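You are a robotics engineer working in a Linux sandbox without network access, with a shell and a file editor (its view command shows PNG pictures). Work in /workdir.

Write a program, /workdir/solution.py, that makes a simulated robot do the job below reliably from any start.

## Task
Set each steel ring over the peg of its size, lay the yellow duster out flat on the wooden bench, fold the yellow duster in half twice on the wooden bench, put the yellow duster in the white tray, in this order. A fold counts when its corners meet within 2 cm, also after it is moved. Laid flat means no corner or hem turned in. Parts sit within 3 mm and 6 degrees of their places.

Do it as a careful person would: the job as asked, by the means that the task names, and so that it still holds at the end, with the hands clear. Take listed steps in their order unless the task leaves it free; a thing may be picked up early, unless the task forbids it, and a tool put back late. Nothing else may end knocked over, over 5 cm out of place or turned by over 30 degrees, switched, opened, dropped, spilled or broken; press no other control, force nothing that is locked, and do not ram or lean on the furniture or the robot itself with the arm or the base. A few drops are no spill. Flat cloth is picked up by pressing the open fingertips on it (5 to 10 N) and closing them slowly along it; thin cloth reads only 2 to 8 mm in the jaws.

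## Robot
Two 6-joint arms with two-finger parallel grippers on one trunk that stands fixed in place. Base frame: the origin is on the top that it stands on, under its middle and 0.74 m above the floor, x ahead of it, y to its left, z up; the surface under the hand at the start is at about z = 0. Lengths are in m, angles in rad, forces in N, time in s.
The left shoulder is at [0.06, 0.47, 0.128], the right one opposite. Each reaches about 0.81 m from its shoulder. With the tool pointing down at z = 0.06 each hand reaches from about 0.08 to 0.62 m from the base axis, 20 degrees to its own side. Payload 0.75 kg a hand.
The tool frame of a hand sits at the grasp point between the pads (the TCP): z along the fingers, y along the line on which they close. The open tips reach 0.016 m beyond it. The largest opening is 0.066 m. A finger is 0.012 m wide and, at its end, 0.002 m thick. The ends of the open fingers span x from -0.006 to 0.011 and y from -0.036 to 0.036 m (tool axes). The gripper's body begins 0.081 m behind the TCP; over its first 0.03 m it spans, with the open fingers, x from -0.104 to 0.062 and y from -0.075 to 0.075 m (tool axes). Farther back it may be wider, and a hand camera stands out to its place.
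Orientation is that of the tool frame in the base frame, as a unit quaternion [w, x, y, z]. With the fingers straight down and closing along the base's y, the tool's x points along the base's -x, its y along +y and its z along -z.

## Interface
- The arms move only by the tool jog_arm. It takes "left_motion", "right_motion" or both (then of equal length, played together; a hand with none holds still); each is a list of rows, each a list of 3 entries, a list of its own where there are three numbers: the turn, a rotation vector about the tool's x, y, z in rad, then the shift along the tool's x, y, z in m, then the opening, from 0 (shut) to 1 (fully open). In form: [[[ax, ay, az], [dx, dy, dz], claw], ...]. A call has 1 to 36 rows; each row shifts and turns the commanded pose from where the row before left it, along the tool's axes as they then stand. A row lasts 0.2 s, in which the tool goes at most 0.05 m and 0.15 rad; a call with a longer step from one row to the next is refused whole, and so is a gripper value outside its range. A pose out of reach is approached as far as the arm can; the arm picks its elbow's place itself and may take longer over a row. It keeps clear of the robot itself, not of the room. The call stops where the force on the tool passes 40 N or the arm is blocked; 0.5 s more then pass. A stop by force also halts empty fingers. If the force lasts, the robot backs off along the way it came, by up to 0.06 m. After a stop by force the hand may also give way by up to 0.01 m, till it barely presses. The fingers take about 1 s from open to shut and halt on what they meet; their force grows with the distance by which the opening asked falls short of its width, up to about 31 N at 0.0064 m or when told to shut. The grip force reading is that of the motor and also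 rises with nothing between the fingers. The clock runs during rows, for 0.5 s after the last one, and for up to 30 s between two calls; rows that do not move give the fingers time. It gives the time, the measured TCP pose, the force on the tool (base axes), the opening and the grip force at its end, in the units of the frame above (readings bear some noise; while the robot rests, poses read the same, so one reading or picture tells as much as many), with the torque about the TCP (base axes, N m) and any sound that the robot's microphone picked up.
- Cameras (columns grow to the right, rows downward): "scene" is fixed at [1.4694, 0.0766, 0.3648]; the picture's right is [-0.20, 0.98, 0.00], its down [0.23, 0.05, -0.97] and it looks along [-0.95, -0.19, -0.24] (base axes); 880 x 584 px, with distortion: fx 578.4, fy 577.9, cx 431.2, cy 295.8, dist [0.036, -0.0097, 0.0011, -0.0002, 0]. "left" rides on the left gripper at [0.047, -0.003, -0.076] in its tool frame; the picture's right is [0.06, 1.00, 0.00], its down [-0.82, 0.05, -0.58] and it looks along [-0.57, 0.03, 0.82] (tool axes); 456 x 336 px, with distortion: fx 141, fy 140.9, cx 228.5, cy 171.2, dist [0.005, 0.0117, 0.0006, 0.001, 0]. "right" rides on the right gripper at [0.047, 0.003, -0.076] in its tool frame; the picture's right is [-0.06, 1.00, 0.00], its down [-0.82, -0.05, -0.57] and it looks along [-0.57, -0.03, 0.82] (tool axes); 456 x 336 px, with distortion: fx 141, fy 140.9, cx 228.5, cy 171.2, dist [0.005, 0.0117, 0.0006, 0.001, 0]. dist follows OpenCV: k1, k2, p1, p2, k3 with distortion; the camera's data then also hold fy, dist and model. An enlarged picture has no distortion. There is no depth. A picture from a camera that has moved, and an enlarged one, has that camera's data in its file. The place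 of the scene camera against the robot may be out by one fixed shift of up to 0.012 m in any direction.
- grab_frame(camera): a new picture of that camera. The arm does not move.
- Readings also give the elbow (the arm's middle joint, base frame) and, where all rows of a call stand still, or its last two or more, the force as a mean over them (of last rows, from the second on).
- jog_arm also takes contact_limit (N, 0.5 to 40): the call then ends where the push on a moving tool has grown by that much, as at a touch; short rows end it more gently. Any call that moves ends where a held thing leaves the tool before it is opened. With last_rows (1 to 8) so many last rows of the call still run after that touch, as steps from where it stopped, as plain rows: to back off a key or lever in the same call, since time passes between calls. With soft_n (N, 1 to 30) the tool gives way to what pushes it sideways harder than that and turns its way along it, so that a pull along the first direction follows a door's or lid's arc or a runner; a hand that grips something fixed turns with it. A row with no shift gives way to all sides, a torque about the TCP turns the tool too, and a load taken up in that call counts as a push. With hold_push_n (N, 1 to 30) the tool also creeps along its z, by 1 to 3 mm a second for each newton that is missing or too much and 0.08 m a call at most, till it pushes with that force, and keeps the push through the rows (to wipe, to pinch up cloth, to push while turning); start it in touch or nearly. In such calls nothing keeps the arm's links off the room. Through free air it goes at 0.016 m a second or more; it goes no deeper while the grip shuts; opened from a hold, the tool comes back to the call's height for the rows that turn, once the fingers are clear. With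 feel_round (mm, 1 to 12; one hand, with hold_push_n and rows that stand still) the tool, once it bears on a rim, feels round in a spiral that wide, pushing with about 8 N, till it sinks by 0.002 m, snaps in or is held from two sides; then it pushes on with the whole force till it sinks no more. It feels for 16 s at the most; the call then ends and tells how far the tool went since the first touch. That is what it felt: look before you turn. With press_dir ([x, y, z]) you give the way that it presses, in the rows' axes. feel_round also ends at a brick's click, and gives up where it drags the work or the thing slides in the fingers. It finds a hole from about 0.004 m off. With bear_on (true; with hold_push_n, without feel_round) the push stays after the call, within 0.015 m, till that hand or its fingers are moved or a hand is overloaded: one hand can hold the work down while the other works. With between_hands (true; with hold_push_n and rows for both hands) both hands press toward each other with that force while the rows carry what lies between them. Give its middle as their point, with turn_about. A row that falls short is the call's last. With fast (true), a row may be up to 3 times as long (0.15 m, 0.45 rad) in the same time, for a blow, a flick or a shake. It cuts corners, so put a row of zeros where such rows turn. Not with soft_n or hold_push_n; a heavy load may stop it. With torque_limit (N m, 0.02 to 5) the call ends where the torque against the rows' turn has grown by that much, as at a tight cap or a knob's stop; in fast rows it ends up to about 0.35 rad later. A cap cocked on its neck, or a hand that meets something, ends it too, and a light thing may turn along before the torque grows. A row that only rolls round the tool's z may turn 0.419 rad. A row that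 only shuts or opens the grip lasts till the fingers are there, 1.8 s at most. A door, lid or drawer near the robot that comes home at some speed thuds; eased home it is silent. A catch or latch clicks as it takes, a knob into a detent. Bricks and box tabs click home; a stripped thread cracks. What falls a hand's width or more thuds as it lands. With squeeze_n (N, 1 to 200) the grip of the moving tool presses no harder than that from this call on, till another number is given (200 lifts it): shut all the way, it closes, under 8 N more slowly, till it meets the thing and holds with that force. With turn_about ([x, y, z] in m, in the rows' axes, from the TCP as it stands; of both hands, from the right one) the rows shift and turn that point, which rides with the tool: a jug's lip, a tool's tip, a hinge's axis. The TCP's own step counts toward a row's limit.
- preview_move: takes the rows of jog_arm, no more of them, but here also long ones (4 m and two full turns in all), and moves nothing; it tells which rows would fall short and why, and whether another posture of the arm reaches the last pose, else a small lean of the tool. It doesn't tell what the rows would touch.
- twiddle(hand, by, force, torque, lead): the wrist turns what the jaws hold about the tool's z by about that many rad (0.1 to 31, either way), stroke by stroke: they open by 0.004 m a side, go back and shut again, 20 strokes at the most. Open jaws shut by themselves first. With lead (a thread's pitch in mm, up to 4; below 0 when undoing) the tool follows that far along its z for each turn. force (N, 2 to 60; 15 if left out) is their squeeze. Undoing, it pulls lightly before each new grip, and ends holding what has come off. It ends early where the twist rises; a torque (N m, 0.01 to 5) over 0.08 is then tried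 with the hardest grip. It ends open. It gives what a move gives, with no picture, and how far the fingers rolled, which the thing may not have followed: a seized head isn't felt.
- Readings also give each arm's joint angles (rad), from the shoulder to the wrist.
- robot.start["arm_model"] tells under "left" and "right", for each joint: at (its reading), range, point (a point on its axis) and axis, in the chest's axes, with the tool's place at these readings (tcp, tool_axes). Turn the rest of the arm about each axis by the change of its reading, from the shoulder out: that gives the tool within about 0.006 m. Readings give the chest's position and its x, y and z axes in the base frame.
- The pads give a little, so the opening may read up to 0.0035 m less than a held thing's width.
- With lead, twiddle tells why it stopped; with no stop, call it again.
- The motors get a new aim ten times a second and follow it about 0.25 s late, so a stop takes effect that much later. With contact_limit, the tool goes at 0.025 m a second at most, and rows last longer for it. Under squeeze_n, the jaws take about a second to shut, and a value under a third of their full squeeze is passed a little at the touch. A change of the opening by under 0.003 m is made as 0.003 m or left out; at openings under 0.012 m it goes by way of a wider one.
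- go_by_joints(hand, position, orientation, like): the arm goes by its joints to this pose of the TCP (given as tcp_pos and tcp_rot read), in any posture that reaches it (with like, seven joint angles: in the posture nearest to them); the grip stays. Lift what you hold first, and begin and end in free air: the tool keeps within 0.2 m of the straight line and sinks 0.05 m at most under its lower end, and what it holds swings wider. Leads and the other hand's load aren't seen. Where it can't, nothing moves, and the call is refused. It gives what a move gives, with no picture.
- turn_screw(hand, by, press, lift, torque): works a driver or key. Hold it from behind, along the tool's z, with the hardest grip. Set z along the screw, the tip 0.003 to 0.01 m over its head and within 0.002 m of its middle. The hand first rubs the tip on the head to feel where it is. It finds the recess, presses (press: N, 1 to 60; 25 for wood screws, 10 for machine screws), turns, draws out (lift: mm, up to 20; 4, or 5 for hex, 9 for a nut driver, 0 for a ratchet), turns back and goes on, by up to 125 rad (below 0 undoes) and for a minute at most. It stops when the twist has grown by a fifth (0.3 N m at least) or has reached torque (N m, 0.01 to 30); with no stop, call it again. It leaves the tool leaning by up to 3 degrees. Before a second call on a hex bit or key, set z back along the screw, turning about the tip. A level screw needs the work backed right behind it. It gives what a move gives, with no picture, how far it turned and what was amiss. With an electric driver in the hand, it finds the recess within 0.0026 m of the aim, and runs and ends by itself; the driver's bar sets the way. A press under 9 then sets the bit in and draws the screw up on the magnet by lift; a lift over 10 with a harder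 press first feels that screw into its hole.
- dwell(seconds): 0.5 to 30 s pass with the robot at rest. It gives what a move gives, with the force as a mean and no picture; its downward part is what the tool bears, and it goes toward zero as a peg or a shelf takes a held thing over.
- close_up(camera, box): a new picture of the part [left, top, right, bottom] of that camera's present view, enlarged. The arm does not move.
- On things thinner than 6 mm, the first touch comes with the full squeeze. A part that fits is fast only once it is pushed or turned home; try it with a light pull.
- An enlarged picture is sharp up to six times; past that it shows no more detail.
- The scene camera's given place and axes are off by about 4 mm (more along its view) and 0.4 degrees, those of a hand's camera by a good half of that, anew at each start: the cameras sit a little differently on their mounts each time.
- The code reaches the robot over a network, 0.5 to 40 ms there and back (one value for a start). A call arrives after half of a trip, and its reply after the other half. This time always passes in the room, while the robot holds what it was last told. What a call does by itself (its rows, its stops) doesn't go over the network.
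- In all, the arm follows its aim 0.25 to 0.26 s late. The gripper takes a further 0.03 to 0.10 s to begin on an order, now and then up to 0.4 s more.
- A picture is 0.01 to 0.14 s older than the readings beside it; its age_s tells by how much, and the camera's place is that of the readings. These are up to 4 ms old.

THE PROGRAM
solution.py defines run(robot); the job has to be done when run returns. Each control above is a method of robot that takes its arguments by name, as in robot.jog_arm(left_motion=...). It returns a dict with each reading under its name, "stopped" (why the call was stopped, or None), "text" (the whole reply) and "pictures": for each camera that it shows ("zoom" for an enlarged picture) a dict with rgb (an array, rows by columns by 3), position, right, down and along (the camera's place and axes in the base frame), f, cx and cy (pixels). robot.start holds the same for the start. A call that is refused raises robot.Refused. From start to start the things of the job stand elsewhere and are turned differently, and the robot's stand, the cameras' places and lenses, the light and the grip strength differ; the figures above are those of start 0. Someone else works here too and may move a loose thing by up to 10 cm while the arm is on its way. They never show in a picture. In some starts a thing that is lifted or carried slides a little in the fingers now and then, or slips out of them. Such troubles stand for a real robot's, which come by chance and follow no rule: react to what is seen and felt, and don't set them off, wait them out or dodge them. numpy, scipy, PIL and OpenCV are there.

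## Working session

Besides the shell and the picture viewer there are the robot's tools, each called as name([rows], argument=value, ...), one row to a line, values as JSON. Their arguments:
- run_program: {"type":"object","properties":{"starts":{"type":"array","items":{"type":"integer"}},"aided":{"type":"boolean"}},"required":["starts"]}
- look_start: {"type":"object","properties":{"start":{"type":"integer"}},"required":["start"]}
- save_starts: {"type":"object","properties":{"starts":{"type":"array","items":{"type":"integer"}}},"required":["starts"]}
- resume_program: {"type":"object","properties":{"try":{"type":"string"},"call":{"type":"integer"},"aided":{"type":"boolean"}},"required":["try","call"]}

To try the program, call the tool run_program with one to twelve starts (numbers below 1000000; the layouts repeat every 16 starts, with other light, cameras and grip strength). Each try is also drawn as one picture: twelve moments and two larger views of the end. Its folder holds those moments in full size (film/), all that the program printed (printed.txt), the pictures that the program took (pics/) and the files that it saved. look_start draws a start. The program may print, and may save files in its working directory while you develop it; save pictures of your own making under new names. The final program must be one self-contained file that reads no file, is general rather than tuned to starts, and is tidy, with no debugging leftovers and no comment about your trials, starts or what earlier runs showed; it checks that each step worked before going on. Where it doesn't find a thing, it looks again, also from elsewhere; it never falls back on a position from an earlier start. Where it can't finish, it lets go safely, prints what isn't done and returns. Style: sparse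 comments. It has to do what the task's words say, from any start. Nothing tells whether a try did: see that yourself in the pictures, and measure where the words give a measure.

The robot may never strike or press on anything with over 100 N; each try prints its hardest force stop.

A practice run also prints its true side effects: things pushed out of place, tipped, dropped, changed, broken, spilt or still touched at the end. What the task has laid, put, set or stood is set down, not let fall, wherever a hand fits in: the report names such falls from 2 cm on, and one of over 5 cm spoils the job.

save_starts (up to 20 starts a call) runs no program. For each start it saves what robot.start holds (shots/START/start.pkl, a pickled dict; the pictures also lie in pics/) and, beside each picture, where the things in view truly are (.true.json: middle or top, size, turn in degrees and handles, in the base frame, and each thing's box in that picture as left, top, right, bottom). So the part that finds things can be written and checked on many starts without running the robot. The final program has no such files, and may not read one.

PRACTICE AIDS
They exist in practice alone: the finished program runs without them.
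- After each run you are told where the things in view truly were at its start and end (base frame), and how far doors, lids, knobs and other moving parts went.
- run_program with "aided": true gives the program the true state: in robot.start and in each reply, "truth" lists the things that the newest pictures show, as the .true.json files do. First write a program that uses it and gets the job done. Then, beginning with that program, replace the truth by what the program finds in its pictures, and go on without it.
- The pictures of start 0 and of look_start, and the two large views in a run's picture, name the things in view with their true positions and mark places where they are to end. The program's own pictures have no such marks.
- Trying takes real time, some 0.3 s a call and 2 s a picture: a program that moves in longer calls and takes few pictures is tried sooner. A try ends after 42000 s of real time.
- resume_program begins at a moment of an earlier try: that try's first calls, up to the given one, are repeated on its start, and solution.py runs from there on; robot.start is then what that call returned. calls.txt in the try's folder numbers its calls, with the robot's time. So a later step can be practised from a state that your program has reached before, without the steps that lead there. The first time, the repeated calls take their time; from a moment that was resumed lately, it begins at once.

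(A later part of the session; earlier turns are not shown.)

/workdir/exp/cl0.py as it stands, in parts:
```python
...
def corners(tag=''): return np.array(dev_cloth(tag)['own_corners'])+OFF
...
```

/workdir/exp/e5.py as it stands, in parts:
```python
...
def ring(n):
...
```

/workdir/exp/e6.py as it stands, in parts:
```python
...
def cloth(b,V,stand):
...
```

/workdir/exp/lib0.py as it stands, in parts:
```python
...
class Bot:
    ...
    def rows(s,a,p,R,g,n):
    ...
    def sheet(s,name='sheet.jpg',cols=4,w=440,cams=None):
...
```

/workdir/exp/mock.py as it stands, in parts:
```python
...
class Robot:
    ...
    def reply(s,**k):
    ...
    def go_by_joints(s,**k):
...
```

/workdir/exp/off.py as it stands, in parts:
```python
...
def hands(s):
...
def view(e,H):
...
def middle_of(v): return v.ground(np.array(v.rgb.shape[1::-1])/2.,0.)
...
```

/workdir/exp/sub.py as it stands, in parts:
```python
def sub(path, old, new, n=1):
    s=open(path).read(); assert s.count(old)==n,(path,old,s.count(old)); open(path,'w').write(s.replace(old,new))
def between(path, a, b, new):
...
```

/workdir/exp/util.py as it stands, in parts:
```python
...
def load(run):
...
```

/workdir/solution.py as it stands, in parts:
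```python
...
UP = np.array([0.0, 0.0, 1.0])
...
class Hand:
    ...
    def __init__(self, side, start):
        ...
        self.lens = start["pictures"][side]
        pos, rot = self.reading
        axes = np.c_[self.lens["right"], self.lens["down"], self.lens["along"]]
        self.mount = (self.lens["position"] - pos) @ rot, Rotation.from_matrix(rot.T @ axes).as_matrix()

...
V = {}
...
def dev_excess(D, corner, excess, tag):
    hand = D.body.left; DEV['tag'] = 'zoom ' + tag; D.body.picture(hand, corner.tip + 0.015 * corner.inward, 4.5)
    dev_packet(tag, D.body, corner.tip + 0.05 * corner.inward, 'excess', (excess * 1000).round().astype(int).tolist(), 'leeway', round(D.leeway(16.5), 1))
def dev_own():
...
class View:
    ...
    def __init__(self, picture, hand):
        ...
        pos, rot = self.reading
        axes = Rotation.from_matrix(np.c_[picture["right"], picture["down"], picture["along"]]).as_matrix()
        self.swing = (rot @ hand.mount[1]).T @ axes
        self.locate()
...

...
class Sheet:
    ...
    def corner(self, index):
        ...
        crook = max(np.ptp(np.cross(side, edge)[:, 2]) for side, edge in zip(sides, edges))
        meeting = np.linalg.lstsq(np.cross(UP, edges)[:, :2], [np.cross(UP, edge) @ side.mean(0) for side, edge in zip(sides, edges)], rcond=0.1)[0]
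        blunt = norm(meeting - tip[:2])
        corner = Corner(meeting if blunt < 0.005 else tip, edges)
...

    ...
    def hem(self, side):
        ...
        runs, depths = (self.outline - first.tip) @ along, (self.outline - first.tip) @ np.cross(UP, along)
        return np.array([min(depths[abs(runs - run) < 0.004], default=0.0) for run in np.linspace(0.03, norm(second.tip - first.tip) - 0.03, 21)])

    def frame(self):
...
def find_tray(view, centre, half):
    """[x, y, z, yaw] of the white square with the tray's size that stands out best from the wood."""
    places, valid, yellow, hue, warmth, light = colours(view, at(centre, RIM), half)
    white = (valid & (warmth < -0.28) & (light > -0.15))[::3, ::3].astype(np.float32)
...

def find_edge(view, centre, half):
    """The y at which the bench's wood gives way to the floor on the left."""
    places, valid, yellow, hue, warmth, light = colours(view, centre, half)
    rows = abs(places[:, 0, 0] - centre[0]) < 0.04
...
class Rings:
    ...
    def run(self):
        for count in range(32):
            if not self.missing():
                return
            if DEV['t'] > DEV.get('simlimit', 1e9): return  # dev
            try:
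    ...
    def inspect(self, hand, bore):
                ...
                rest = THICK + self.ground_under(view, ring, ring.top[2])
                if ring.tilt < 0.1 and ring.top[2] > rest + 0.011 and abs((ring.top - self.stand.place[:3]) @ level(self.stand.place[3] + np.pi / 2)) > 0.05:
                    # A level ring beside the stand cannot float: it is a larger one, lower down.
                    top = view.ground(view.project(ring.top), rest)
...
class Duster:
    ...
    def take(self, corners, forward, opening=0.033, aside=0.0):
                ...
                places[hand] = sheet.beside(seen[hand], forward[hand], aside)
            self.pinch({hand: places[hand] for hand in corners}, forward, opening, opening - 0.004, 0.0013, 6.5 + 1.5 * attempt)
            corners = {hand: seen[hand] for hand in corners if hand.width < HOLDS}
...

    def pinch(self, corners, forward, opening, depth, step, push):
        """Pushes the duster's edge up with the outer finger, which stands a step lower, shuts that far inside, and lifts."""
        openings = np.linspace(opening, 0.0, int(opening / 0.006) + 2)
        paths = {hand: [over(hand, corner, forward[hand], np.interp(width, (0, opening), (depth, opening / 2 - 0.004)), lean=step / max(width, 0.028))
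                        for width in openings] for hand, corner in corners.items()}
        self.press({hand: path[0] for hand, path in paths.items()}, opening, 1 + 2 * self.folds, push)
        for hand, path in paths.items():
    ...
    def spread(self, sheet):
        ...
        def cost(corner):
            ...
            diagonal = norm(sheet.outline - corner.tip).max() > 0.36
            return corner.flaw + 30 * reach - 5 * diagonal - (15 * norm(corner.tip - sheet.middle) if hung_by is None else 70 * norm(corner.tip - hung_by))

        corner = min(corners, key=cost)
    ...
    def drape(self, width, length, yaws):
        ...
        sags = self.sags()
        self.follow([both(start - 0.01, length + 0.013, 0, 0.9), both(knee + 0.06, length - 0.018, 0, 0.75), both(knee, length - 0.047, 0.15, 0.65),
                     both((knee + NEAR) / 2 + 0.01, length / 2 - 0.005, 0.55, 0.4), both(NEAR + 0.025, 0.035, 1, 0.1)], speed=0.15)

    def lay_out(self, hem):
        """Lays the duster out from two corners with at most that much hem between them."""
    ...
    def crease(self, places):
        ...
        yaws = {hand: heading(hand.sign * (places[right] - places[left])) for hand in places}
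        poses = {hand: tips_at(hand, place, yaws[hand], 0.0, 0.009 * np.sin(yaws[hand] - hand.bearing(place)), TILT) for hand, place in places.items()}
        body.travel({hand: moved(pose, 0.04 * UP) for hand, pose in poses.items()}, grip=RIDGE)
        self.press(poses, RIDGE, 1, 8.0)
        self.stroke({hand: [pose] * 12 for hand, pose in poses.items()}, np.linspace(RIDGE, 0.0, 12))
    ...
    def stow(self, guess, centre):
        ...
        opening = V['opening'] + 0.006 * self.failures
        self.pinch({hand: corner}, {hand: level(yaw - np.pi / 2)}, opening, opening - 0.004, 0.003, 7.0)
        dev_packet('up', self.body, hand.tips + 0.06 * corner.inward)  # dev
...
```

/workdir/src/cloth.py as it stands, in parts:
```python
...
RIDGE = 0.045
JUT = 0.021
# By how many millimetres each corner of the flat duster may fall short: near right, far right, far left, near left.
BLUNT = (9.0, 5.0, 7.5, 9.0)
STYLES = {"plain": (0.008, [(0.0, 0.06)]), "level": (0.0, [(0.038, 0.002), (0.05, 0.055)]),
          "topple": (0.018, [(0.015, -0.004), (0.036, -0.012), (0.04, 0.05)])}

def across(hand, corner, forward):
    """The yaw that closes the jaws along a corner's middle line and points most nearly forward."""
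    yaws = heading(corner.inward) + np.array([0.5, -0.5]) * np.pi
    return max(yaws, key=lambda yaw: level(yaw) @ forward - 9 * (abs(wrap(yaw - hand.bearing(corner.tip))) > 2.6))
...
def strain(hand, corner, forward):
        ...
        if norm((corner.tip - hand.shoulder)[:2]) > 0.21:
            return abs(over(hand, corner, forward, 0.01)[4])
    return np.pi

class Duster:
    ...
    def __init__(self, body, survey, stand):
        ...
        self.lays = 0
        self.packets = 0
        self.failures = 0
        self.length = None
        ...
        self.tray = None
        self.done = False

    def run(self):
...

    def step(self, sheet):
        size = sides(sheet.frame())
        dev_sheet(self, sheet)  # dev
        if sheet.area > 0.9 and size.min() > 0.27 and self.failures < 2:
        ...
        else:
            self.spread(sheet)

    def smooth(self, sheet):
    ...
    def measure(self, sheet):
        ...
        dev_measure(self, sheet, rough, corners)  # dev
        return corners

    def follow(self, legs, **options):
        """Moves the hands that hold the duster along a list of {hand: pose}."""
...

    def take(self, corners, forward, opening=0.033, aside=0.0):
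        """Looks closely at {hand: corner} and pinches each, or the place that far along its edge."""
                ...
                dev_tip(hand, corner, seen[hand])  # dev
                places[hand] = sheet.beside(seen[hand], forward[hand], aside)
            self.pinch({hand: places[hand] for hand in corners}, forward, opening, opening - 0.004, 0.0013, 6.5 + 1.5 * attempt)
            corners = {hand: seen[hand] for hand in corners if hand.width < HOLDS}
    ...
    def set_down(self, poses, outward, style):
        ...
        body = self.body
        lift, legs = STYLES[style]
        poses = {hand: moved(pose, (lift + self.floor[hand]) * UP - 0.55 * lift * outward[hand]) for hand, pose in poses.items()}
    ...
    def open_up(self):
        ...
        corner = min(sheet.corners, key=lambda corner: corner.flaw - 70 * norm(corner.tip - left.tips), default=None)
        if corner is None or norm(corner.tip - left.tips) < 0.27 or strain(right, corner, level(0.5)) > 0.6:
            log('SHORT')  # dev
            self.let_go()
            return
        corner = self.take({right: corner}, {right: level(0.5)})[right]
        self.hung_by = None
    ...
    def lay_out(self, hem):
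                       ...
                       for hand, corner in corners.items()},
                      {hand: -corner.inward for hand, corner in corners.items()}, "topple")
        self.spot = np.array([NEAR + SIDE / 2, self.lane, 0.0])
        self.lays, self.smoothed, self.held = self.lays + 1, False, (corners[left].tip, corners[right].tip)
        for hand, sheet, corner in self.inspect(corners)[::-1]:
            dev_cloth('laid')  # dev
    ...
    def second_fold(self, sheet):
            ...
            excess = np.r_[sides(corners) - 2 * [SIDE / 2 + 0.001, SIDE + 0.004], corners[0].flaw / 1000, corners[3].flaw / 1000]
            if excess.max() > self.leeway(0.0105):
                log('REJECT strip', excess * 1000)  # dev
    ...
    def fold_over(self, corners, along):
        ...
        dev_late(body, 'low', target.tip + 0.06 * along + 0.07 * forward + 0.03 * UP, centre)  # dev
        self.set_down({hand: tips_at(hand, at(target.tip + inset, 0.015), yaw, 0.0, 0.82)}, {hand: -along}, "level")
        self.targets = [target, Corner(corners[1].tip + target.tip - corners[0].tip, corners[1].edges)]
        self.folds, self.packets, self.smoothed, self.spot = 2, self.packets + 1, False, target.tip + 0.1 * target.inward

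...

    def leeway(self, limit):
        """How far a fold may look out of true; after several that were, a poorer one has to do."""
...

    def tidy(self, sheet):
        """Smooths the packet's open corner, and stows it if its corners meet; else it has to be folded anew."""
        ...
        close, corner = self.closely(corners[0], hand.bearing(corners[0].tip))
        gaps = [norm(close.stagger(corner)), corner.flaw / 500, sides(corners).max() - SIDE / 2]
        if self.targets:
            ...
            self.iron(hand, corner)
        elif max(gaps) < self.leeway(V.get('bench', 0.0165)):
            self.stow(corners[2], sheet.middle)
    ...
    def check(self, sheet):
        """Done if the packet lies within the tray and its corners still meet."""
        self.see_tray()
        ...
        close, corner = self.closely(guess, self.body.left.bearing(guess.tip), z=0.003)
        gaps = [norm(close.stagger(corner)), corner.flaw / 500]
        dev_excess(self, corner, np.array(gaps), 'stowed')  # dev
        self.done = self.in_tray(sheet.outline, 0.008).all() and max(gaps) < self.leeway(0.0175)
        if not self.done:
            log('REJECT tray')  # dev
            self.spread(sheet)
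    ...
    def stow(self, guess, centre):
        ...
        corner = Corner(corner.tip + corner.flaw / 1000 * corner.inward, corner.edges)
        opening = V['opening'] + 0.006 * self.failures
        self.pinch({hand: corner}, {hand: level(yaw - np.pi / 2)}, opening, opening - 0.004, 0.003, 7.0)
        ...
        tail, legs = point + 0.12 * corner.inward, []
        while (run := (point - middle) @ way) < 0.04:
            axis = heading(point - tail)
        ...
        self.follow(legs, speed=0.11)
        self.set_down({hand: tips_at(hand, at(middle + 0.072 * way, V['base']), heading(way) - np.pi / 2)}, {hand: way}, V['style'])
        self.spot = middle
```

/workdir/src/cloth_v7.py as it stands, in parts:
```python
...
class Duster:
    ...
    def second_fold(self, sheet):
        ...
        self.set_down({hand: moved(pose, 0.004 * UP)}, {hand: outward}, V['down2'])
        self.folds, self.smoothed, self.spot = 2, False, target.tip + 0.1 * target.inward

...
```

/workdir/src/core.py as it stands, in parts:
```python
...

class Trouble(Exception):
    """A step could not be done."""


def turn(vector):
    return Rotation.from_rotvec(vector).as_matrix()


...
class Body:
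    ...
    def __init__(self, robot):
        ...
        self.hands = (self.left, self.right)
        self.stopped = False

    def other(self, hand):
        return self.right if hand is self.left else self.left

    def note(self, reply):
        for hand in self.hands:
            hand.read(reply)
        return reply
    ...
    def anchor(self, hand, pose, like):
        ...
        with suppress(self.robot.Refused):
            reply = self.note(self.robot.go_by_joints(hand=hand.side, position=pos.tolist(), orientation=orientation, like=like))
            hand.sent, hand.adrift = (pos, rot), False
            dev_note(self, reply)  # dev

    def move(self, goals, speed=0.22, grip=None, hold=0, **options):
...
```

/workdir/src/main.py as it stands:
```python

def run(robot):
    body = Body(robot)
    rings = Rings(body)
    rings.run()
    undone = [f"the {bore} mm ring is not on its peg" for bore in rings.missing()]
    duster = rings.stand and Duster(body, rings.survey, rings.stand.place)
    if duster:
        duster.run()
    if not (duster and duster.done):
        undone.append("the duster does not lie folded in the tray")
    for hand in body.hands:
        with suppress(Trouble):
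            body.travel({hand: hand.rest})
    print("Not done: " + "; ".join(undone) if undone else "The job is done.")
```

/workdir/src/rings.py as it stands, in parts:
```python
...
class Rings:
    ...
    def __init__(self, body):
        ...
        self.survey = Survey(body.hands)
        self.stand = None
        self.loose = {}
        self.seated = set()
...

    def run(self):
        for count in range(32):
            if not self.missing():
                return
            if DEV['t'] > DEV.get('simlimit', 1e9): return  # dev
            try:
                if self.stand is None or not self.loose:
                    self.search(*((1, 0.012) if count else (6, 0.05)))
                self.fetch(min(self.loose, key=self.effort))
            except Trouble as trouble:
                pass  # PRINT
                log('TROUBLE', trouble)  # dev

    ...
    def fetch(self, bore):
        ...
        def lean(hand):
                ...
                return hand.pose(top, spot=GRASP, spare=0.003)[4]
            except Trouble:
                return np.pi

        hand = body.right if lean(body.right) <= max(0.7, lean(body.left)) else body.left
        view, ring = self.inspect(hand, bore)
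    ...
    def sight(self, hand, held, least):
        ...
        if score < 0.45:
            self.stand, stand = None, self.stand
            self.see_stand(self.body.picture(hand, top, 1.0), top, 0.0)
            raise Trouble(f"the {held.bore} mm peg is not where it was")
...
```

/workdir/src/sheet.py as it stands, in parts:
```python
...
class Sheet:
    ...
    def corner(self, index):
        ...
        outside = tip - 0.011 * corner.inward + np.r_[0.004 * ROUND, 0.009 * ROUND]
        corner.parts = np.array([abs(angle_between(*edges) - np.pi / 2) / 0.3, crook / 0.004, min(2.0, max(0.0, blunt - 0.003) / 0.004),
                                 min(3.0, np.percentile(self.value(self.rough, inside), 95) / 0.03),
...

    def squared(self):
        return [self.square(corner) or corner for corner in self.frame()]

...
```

```bash
cd /workdir && cat > /tmp/ed.py <<'EOF'
exec(open('/workdir/exp/sub.py').read())
M='/workdir/src/main.py'
# core
sub(C, '''class Trouble(Exception):
    """A step could not be done."""
''', '''class Trouble(Exception):
    """A step could not be done."""


# A picture that shows nothing of what is sought may also leave a fit without data.
SETBACKS = (Trouble, ValueError, IndexError)
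''')
sub(C, "        self.stopped = False\n\n", "        self.stopped = False\n        self.time = robot.start[\"time\"]\n\n")
sub(C, "    def note(self, reply):\n", "    def note(self, reply):\n        self.time = reply[\"time\"]\n")
sub(C, """            reply = self.note(self.robot.go_by_joints(hand=hand.side, position=pos.tolist(), orientation=orientation, like=like))
            hand.sent, hand.adrift = (pos, rot), False
            dev_note(self, reply)  # dev
""", """            self.note(self.robot.go_by_joints(hand=hand.side, position=pos.tolist(), orientation=orientation, like=like))
            hand.sent, hand.adrift = (pos, rot), False
""")
# sheet
between(H, "        corner.parts = np.array(", "        return corner\n\n    def deepest", '''        corner.flaw = (abs(angle_between(*edges) - np.pi / 2) / 0.3 + crook / 0.004 + np.clip((blunt - 0.003) / 0.004, 0.0, 2.0)
                       + min(3.0, np.percentile(self.value(self.rough, inside), 95) / 0.03)
                       + 4 * min(1.0, 4 * self.value(self.foreign, outside).mean()) + 6 * self.value(self.cloth, outside).mean())
''')
sub(H, "    def squared(self):\n", '''    def gap(self, corner):
        """About how far apart the layers' tips lie at a corner of the folded duster."""
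        offsets = (self.outline - corner.tip) @ corner.edges.T
        tips = offsets[(offsets @ [[1, 0.3], [0.3, 1]]).argmin(0)]
        return max(1.1 * norm(self.stagger(corner)), 0.9 * norm(tips[0] - tips[1]), corner.flaw / 500)

    def squared(self):
''')
# rings
sub(R, """            except Trouble as trouble:
                pass  # PRINT
""", """            except SETBACKS as trouble:
                print(f"Trying again: {trouble}")
""")
sub(R, "            self.stand, stand = None, self.stand\n", "            self.stand = None\n")
sub(R, """        except Trouble:
            self.stage(hand, held)
            raise
""", """        except SETBACKS:
            self.stage(hand, held)
            raise
""")
# cloth
sub(K, "JUT = 0.021\n", "JUT = 0.021\nGAP = 0.0168\nTIME_UP = 2700.0\n")
between(K, "STYLES = ", "\n\ndef across", '''# Ways to let go: the height at which the jaws open, and the fingers' path from there, outward and up.
LEVEL = (0.0, [(0.038, 0.002), (0.05, 0.055)])
TOPPLE = (0.018, [(0.015, -0.004), (0.036, -0.012), (0.04, 0.05)])
''')
sub(K, "lift, legs = STYLES[style]", "lift, legs = style")
sub(K, '"topple")', 'TOPPLE)', 2)
sub(K, '"level")', 'LEVEL)')
sub(K, "V['base']), heading(way) - np.pi / 2)}, {hand: way}, V['style'])", "0.006), heading(way) - np.pi / 2)}, {hand: way}, TOPPLE)")
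sub(K, "middle + 0.072 * way", "middle + 0.078 * way")
sub(K, "(run := (point - middle) @ way) < 0.04:", "(run := (point - middle) @ way) < 0.045:")
sub(K, "opening = V['opening'] + 0.006 * self.failures", "opening = 0.05 + 0.006 * self.failures")
sub(K, "            return abs(over(hand, corner, forward, 0.01)[4])\n", "            return max(abs(over(hand, corner, forward, depth)[4]) for depth in (0.01, 0.03))\n")
sub(K, "        self.packets = 0\n", "")
sub(K, "        self.done = False\n", "        self.gap = None\n        self.stowed = False\n")
between(K, "    def run(self):", "    def step(self", '''    def run(self):
        while not self.stowed and self.failures < 12 and self.body.time < TIME_UP:
            try:
                self.step(self.overview())
                self.failures = 0
            except SETBACKS as trouble:
                print(f"Trying again: {trouble}")
                log('TROUBLE', trouble)  # dev
                self.failures += 1
                self.let_go()

''')
sub(K, "    def step(self, sheet):\n", '    def step(self, sheet):\n        """Does what the duster\'s present state calls for."""\n')
sub(K, "                places[hand] = sheet.beside(seen[hand], forward[hand], aside)\n",
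       "                places[hand] = sheet.beside(seen[hand], forward[hand], aside) if aside else self.handle(hand, seen[hand], forward[hand])\n")
sub(K, "    def take(self, corners,", '''    def handle(self, hand, corner, forward):
        """Where a corner is pinched: on the hem beside it if a finger would else land on the board or the arm strain."""
        beside = corner.beside(forward, 0.018)
        cramped = self.ground(corner.tip - 0.008 * corner.inward) > 0
        return beside if cramped or strain(hand, corner, forward) > max(0.4, strain(hand, beside, forward)) else corner

    def take(self, corners,''')
sub(K, """        if corner is None or norm(corner.tip - left.tips) < 0.27 or strain(right, corner, level(0.5)) > 0.6:
""", """        forward = level(0.5)
        if corner is None or norm(corner.tip - left.tips) < 0.27 or strain(right, self.handle(right, corner, forward), forward) > 0.6:
""")
sub(K, "{right: level(0.5)})[right]", "{right: forward})[right]")
sub(K, "for hand, sheet, corner in self.inspect(corners)[::-1]:", "for hand, _, corner in self.inspect(corners)[::-1]:")
between(K, "            if excess.max() > self.leeway(0.0105):", "                self.spread(sheet)\n", "            if not self.passes(1.6 * excess.max(), \"after the first fold\"):\n")
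sub(K, "self.folds, self.packets, self.smoothed, self.spot = 2, self.packets + 1, False,", "self.folds, self.smoothed, self.spot = 2, False,")
between(K, "    def leeway(self, limit):", "    def tidy(", '''    def passes(self, gap, when):
        """Whether the corners meet well enough; with little time left to fold anew, less has to do."""
        self.gap = gap
        print(f"The corners look {1000 * gap:.0f} mm apart {when}.")
        return gap < GAP * np.interp(TIME_UP - self.body.time, (300, 700), (2, 1))

''')
sub(K, "gaps = [norm(close.stagger(corner)), corner.flaw / 500, sides(corners).max() - SIDE / 2]", "gaps = [close.gap(corner), sides(corners).max() - SIDE / 2]")
sub(K, "elif max(gaps) < self.leeway(V.get('bench', 0.0165)):", "elif self.passes(max(gaps), \"after the second fold\"):")
between(K, "        gaps = [norm(close.stagger(corner)), corner.flaw / 500]\n", "            log('REJECT tray')", '''        self.stowed = self.in_tray(sheet.outline, 0.008).all() and self.passes(close.gap(corner), "in the tray")
        if not self.stowed:
''')
sub(K, '"""Done if the packet lies within the tray and its corners still meet."""', '"""Ends the work if the packet lies within the tray and its corners still meet."""')
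sub(D, ", 'leeway', round(D.leeway(16.5), 1))", ")")
open(M,'w').write('''

def run(robot):
    body = Body(robot)
    rings = Rings(body)
    rings.run()
    undone = [f"the {bore} mm ring is not on its peg" for bore in rings.missing()]
    if rings.stand is None:
        undone.append("the duster has not been touched")
    else:
        duster = Duster(body, rings.survey, rings.stand.place)
        duster.run()
        if not duster.stowed:
            undone.append("the duster does not lie folded in the tray")
        elif duster.gap > 0.02:
            undone.append("the duster's corners do not meet within 2 cm")
    for hand in body.hands:
        with suppress(Trouble):
            body.travel({hand: hand.rest})
    print("Not done: " + "; ".join(undone) if undone else "The job is done.")
''')
EOF
python3 /tmp/ed.py && cat > final.sh <<'EOF'
#!/bin/sh
cd /workdir && cat src/head.py src/core.py src/see.py src/sheet.py src/rings.py src/cloth.py src/main.py | grep -v '# dev$' > solution.py
EOF
cat > src/head.py <<'EOF'
"""Sets the steel rings over their pegs, lays the duster flat, folds it twice and puts it in the tray.

Everything is found with the hand cameras; sightings of things that stay in place also tell the arms' errors.
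"""
EOF
sh final.sh && wc solution.py && grep -nE "DEV|dev_|log\(|V\[|V\.get|packets|leeway" solution.py; python3 -m pyflakes solution.py 2>&1 | head; (python3 exp/mock.py 204 & python3 exp/mock.py 217; wait)
```

```text
  1914  12257 101139 solution.py
384:        self.logs = np.log(cv2.GaussianBlur(self.rgb.astype(np.float32), (0, 0), 0.8) + 6)
611:    def __init__(self, place, height, leeway):
612:        self.place, self.height, self.leeway = np.array(place, float), height, leeway
630:            weights = np.concatenate([1 / ARM_ERRORS] * 2 + [[1, 1, 1 / mark.leeway, 1] for mark in marks])
1013:    def sits(self, view, ring, peg=None, leeway=0.004):
1016:        return off < leeway and ring.tilt < 0.15 and ring.top[2] < SEAT + THICK + 0.011
1066:                    mark.height, mark.leeway = rest, 0.0005
python3.13: No module named pyflakes
The corners look 2 mm apart after the first fold.
The corners look 2 mm apart after the second fold.
The corners look 2 mm apart after the second fold.
The corners look 2 mm apart in the tray.
The job is done.
204 time 430 calls 358 pics 94 cpu 15 rings 6 cloth state 7
The corners look 3 mm apart after the first fold.
The corners look 3 mm apart after the second fold.
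The corners look 2 mm apart after the second fold.
The corners look 2 mm apart in the tray.
The job is done.
217 time 435 calls 358 pics 92 cpu 16 rings 6 cloth state 7
```

```bash
cd /workdir && cat > /tmp/ed.py <<'EOF'
exec(open('/workdir/exp/sub.py').read())
sub(R, "            if not self.missing():\n                return\n", "            if not self.missing() or self.body.time > 1000:\n                return\n")
EOF
python3 /tmp/ed.py; sh final.sh; cat > exp/lint.py <<'EOF'
import ast,re,builtins,symtable
src=open('/workdir/solution.py').read(); tree=ast.parse(src)
names=[n.name for n in ast.walk(tree) if isinstance(n,(ast.FunctionDef,ast.ClassDef))]+[a.asname or a.name for n in tree.body if isinstance(n,(ast.Import,ast.ImportFrom)) for a in n.names]
names+=[t.id for n in tree.body if isinstance(n,ast.Assign) for x in n.targets for t in ast.walk(x) if isinstance(t,ast.Name)]
used={n.id for n in ast.walk(tree) if isinstance(n,ast.Name) and isinstance(n.ctx,ast.Load)}|{n.attr for n in ast.walk(tree) if isinstance(n,ast.Attribute) and isinstance(n.ctx,ast.Load)}
print('unused',[n for n in names if n not in used and n not in('run','__init__')])
print('attrs never read',{n.attr for n in ast.walk(tree) if isinstance(n,ast.Attribute) and isinstance(n.ctx,ast.Store)}-used)
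top=symtable.symtable(src,'s','exec'); G={s.get_name() for s in top.get_symbols() if s.is_assigned() or s.is_imported()}
def walk(t):
    for s in t.get_symbols():
        if s.is_global() and s.get_name() not in G and not hasattr(builtins,s.get_name()): print('undefined',t.get_name(),s.get_name())
    for c in t.get_children(): walk(c)
walk(top)
for f in ast.walk(tree):
    if isinstance(f,ast.FunctionDef):
        st={n.id for n in ast.walk(f) if isinstance(n,ast.Name) and isinstance(n.ctx,ast.Store)}|{a.arg for a in f.args.args}
        ld={n.id for n in ast.walk(f) if isinstance(n,ast.Name) and isinstance(n.ctx,ast.Load)}
        if st-ld-{'_','self'}: print('  ',f.name,st-ld-{'_','self'})
print('long',[(i+1,len(l)) for i,l in enumerate(src.split('\n')) if len(l)>140])
print([l.strip() for l in src.split('\n') if '#' in l])
EOF
python3 exp/lint.py; cat > exp/z6.py <<'EOF'
exec(open('/workdir/exp/off.py').read())
P=pickle.load(open('/tmp/zoom2.pkl','rb')); HH={}; out=[]
for d in P:
    if d['s'] in (179,187,191) and d['tag']=='stowed' or d['tag']=='laid': continue
    H=HH.setdefault(d['s'],None) or hands(d['s']); HH[d['s']]=H
    vp=view(d['prev'],H); sh=Sheet(vp,middle_of(vp),0.1,d['z']); k=Corner(d['tip'],d['edges'],d['flaw'])
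    out.append((d['spread'],f"{d['s']}{d['tag'][:2]} {d['spread']*1000:.0f}:{sh.gap(k)*1000:.0f}"))
print(' | '.join(s for f,s in sorted(out) if f<0.05))
EOF
python3 exp/z6.py
```

```text
unused []
attrs never read set()
   find_tray {'hue'}
   find_edge {'light', 'hue'}
   __init__ {'pos'}
long [(741, 148), (824, 146), (1050, 157), (1510, 150), (1585, 155), (1661, 148), (1703, 151)]
["# Expected errors of an arm: six joint offsets, its base's shift, its camera's turn and shift.", '# How far each joint rests from its command: by its load, and to either side by its friction.', '# Balls that cover a gripper: their places in tool axes and their radii.', '# A picture that shows nothing of what is sought may also leave a fit without data.', '# Each edge is followed toward the corner; its score peaks where it ends.', '# A level ring beside the stand cannot float: it is a larger one, lower down.', '# By how many millimetres each corner of the flat duster may fall short: near right, far right, far left, near left.', "# Ways to let go: the height at which the jaws open, and the fingers' path from there, outward and up.", '# The far right corner ends up hidden at the bottom, where one that has been bent turns under.', "# A finger that has got under the bench's top draws the hand down."]
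195ir 4:62 | 203st 8:8 | 203sl 9:5 | 191ir 9:3 | 145ir 10:9 | 147ir 10:5 | 179ir 10:6 | 203ir 10:5 | 177sl 10:3 | 202sl 11:4 | 145st 11:9 | 177ir 11:4 | 219st 11:7 | 185sl 11:14 | 193ir 11:11 | 185ir 12:13 | 187ir 12:9 | 202ir 12:4 | 193sl 12:12 | 147st 12:9 | 205st 13:14 | 204ir 14:6 | 200sl 14:14 | 200ir 14:9 | 177st 15:8 | 219ir 16:2 | 205ir 16:14 | 205sl 16:15 | 196ir 16:12 | 219sl 16:3 | 196sl 16:12 | 202st 16:16 | 200st 17:12 | 196st 17:17 | 197ir 18:6 | 197sl 18:6 | 201sl 19:13 | 199ir 19:10 | 199sl 19:10 | 201ir 19:15 | 209sl 19:19 | 156ir 19:23 | 209ir 20:17 | 197st 21:16 | 198ir 21:20 | 199st 21:18 | 198sl 22:21 | 192sl 23:19 | 192ir 24:17 | 186ir 25:14 | 185st 26:30 | 192st 28:27 | 176ir 29:22 | 201st 30:28 | 155ir 30:36 | 176sl 30:24 | 193st 31:33 | 198st 34:36 | 152ir 35:40 | 158ir 37:7 | 157ir 37:15 | 176st 41:43 | 152ir 42:55 | 155ir 43:24 | 189sl 45:5 | 189ir 46:4 | 189st 48:11
```

```bash
cd /workdir && cat > /tmp/ed.py <<'EOF'
exec(open('/workdir/exp/sub.py').read())
sub(H, "    places, valid, yellow, hue, warmth, light = colours(view, at(centre, RIM), half)", "    places, valid, yellow, _, warmth, light = colours(view, at(centre, RIM), half)")
sub(H, "    places, valid, yellow, hue, warmth, light = colours(view, centre, half)", "    places, valid, yellow, _, warmth, _ = colours(view, centre, half)")
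sub(S, """        pos, rot = self.reading
        axes = Rotation""", """        axes = Rotation""")
sub(S, "self.swing = (rot @ hand.mount[1]).T @ axes", "self.swing = (self.reading[1] @ hand.mount[1]).T @ axes")
sub(H, """        meeting = np.linalg.lstsq(np.cross(UP, edges)[:, :2], [np.cross(UP, edge) @ side.mean(0) for side, edge in zip(sides, edges)], rcond=0.1)[0]
""", """        normals = np.cross(UP, edges)
        meeting = np.linalg.lstsq(normals[:, :2], [normal @ side.mean(0) for side, normal in zip(sides, normals)], rcond=0.1)[0]
""")
sub(H, """        return np.array([min(depths[abs(runs - run) < 0.004], default=0.0) for run in np.linspace(0.03, norm(second.tip - first.tip) - 0.03, 21)])
""", """        stations = np.linspace(0.03, norm(second.tip - first.tip) - 0.03, 21)
        return np.array([min(depths[abs(runs - run) < 0.004], default=0.0) for run in stations])
""")
sub(R, """                if ring.tilt < 0.1 and ring.top[2] > rest + 0.011 and abs((ring.top - self.stand.place[:3]) @ level(self.stand.place[3] + np.pi / 2)) > 0.05:
""", """                beside = abs((ring.top - self.stand.place[:3]) @ level(self.stand.place[3] + np.pi / 2))
                if ring.tilt < 0.1 and ring.top[2] > rest + 0.011 and beside > 0.05:
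""")
sub(K, """        paths = {hand: [over(hand, corner, forward[hand], np.interp(width, (0, opening), (depth, opening / 2 - 0.004)), lean=step / max(width, 0.028))
                        for width in openings] for hand, corner in corners.items()}
""", """        steps = list(zip(np.linspace(opening / 2 - 0.004, opening - 0.004, len(openings)), step / np.maximum(openings, 0.028)))
        paths = {hand: [over(hand, corner, forward[hand], depth, lean) for depth, lean in steps] for hand, corner in corners.items()}
""")
sub(K, """    def pinch(self, corners, forward, opening, depth, step, push):
        \"\"\"Pushes the duster's edge up with the outer finger, which stands a step lower, shuts that far inside, and lifts.\"\"\"
""", """    def pinch(self, corners, forward, opening, step, push):
        \"\"\"Pins the duster with the inner finger, pushes its edge up with the outer one, which stands a step lower, and lifts.\"\"\"
""")
sub(K, "opening, opening - 0.004, 0.0013,", "opening, 0.0013,")
sub(K, "opening, opening - 0.004, 0.003,", "opening, 0.003,")
sub(K, """            return corner.flaw + 30 * reach - 5 * diagonal - (15 * norm(corner.tip - sheet.middle) if hung_by is None else 70 * norm(corner.tip - hung_by))
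""", """            remote = 15 * norm(corner.tip - sheet.middle) if hung_by is None else 70 * norm(corner.tip - hung_by)
            return corner.flaw + 30 * reach - 5 * diagonal - remote
""")
sub(K, """        self.follow([both(start - 0.01, length + 0.013, 0, 0.9), both(knee + 0.06, length - 0.018, 0, 0.75), both(knee, length - 0.047, 0.15, 0.65),
                     both((knee + NEAR) / 2 + 0.01, length / 2 - 0.005, 0.55, 0.4), both(NEAR + 0.025, 0.035, 1, 0.1)], speed=0.15)
""", """        self.follow([both(start - 0.01, length + 0.013, 0, 0.9), both(knee + 0.06, length - 0.018, 0, 0.75),
                     both(knee, length - 0.047, 0.15, 0.65), both((knee + NEAR) / 2 + 0.01, length / 2 - 0.005, 0.55, 0.4),
                     both(NEAR + 0.025, 0.035, 1, 0.1)], speed=0.15)
""")
sub(K, """        poses = {hand: tips_at(hand, place, yaws[hand], 0.0, 0.009 * np.sin(yaws[hand] - hand.bearing(place)), TILT) for hand, place in places.items()}
""", """        poses = {hand: tips_at(hand, place, yaws[hand], 0.0, 0.009 * np.sin(yaws[hand] - hand.bearing(place)), TILT)
                 for hand, place in places.items()}
""")
EOF
cp solution.py /tmp/before.py; python3 /tmp/ed.py && sh final.sh && python3 exp/lint.py | head -5 && cat > /tmp/cmp.py <<'EOF'
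import sys,importlib.util,numpy as np,io,contextlib
sys.path.insert(0,'/workdir/exp'); import mock
def go(path,n):
    np.random.seed(1); sp=importlib.util.spec_from_file_location('s',path); m=importlib.util.module_from_spec(sp); sp.loader.exec_module(m)
    r=mock.Robot(n); rows=[]; j=r.jog_arm
    def jog(**k): rows.extend([*a,*d,g] for h in('left_motion','right_motion') for a,d,g in k.get(h) or []); return j(**k)
    r.jog_arm=jog; o=io.StringIO()
    with contextlib.redirect_stdout(o): m.run(r)
    return np.array(rows),o.getvalue()
n=int(sys.argv[1]); a,oa=go('/tmp/before.py',n); b,ob=go('/workdir/solution.py',n); print(n,a.shape,b.shape,abs(a-b).max(),ob.split('\n')[-2])
EOF
(python3 /tmp/cmp.py 224 & python3 /tmp/cmp.py 233; wait); for f in core see sheet rings cloth dev main; do cp src/$f.py src/${f}_v13.py; done; cp solution.py src/final_v13.txt; md5sum solution.py
```

```text
unused []
attrs never read set()
long []
["# Expected errors of an arm: six joint offsets, its base's shift, its camera's turn and shift.", '# How far each joint rests from its command: by its load, and to either side by its friction.', '# Balls that cover a gripper: their places in tool axes and their radii.', '# A picture that shows nothing of what is sought may also leave a fit without data.', '# Each edge is followed toward the corner; its score peaks where it ends.', '# A level ring beside the stand cannot float: it is a larger one, lower down.', '# By how many millimetres each corner of the flat duster may fall short: near right, far right, far left, near left.', "# Ways to let go: the height at which the jaws open, and the fingers' path from there, outward and up.", '# The far right corner ends up hidden at the bottom, where one that has been bent turns under.', "# A finger that has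 got under the bench's top draws the hand down."]
224 (1963, 7) (1963, 7) 1.1102230246251565e-16 The job is done.
233 (1929, 7) (1929, 7) 0.0 The job is done.
b188094fd53bb1700a55895ac11f91ea  solution.py
```

```bash
cd /workdir && md5sum solution.py && wc -l solution.py && python3 exp/lint.py
```

```text
b188094fd53bb1700a55895ac11f91ea  solution.py
1919 solution.py
unused []
attrs never read set()
long []
["# Expected errors of an arm: six joint offsets, its base's shift, its camera's turn and shift.", '# How far each joint rests from its command: by its load, and to either side by its friction.', '# Balls that cover a gripper: their places in tool axes and their radii.', '# A picture that shows nothing of what is sought may also leave a fit without data.', '# Each edge is followed toward the corner; its score peaks where it ends.', '# A level ring beside the stand cannot float: it is a larger one, lower down.', '# By how many millimetres each corner of the flat duster may fall short: near right, far right, far left, near left.', "# Ways to let go: the height at which the jaws open, and the fingers' path from there, outward and up.", '# The far right corner ends up hidden at the bottom, where one that has been bent turns under.', "# A finger that has got under the bench's top draws the hand down."]
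```

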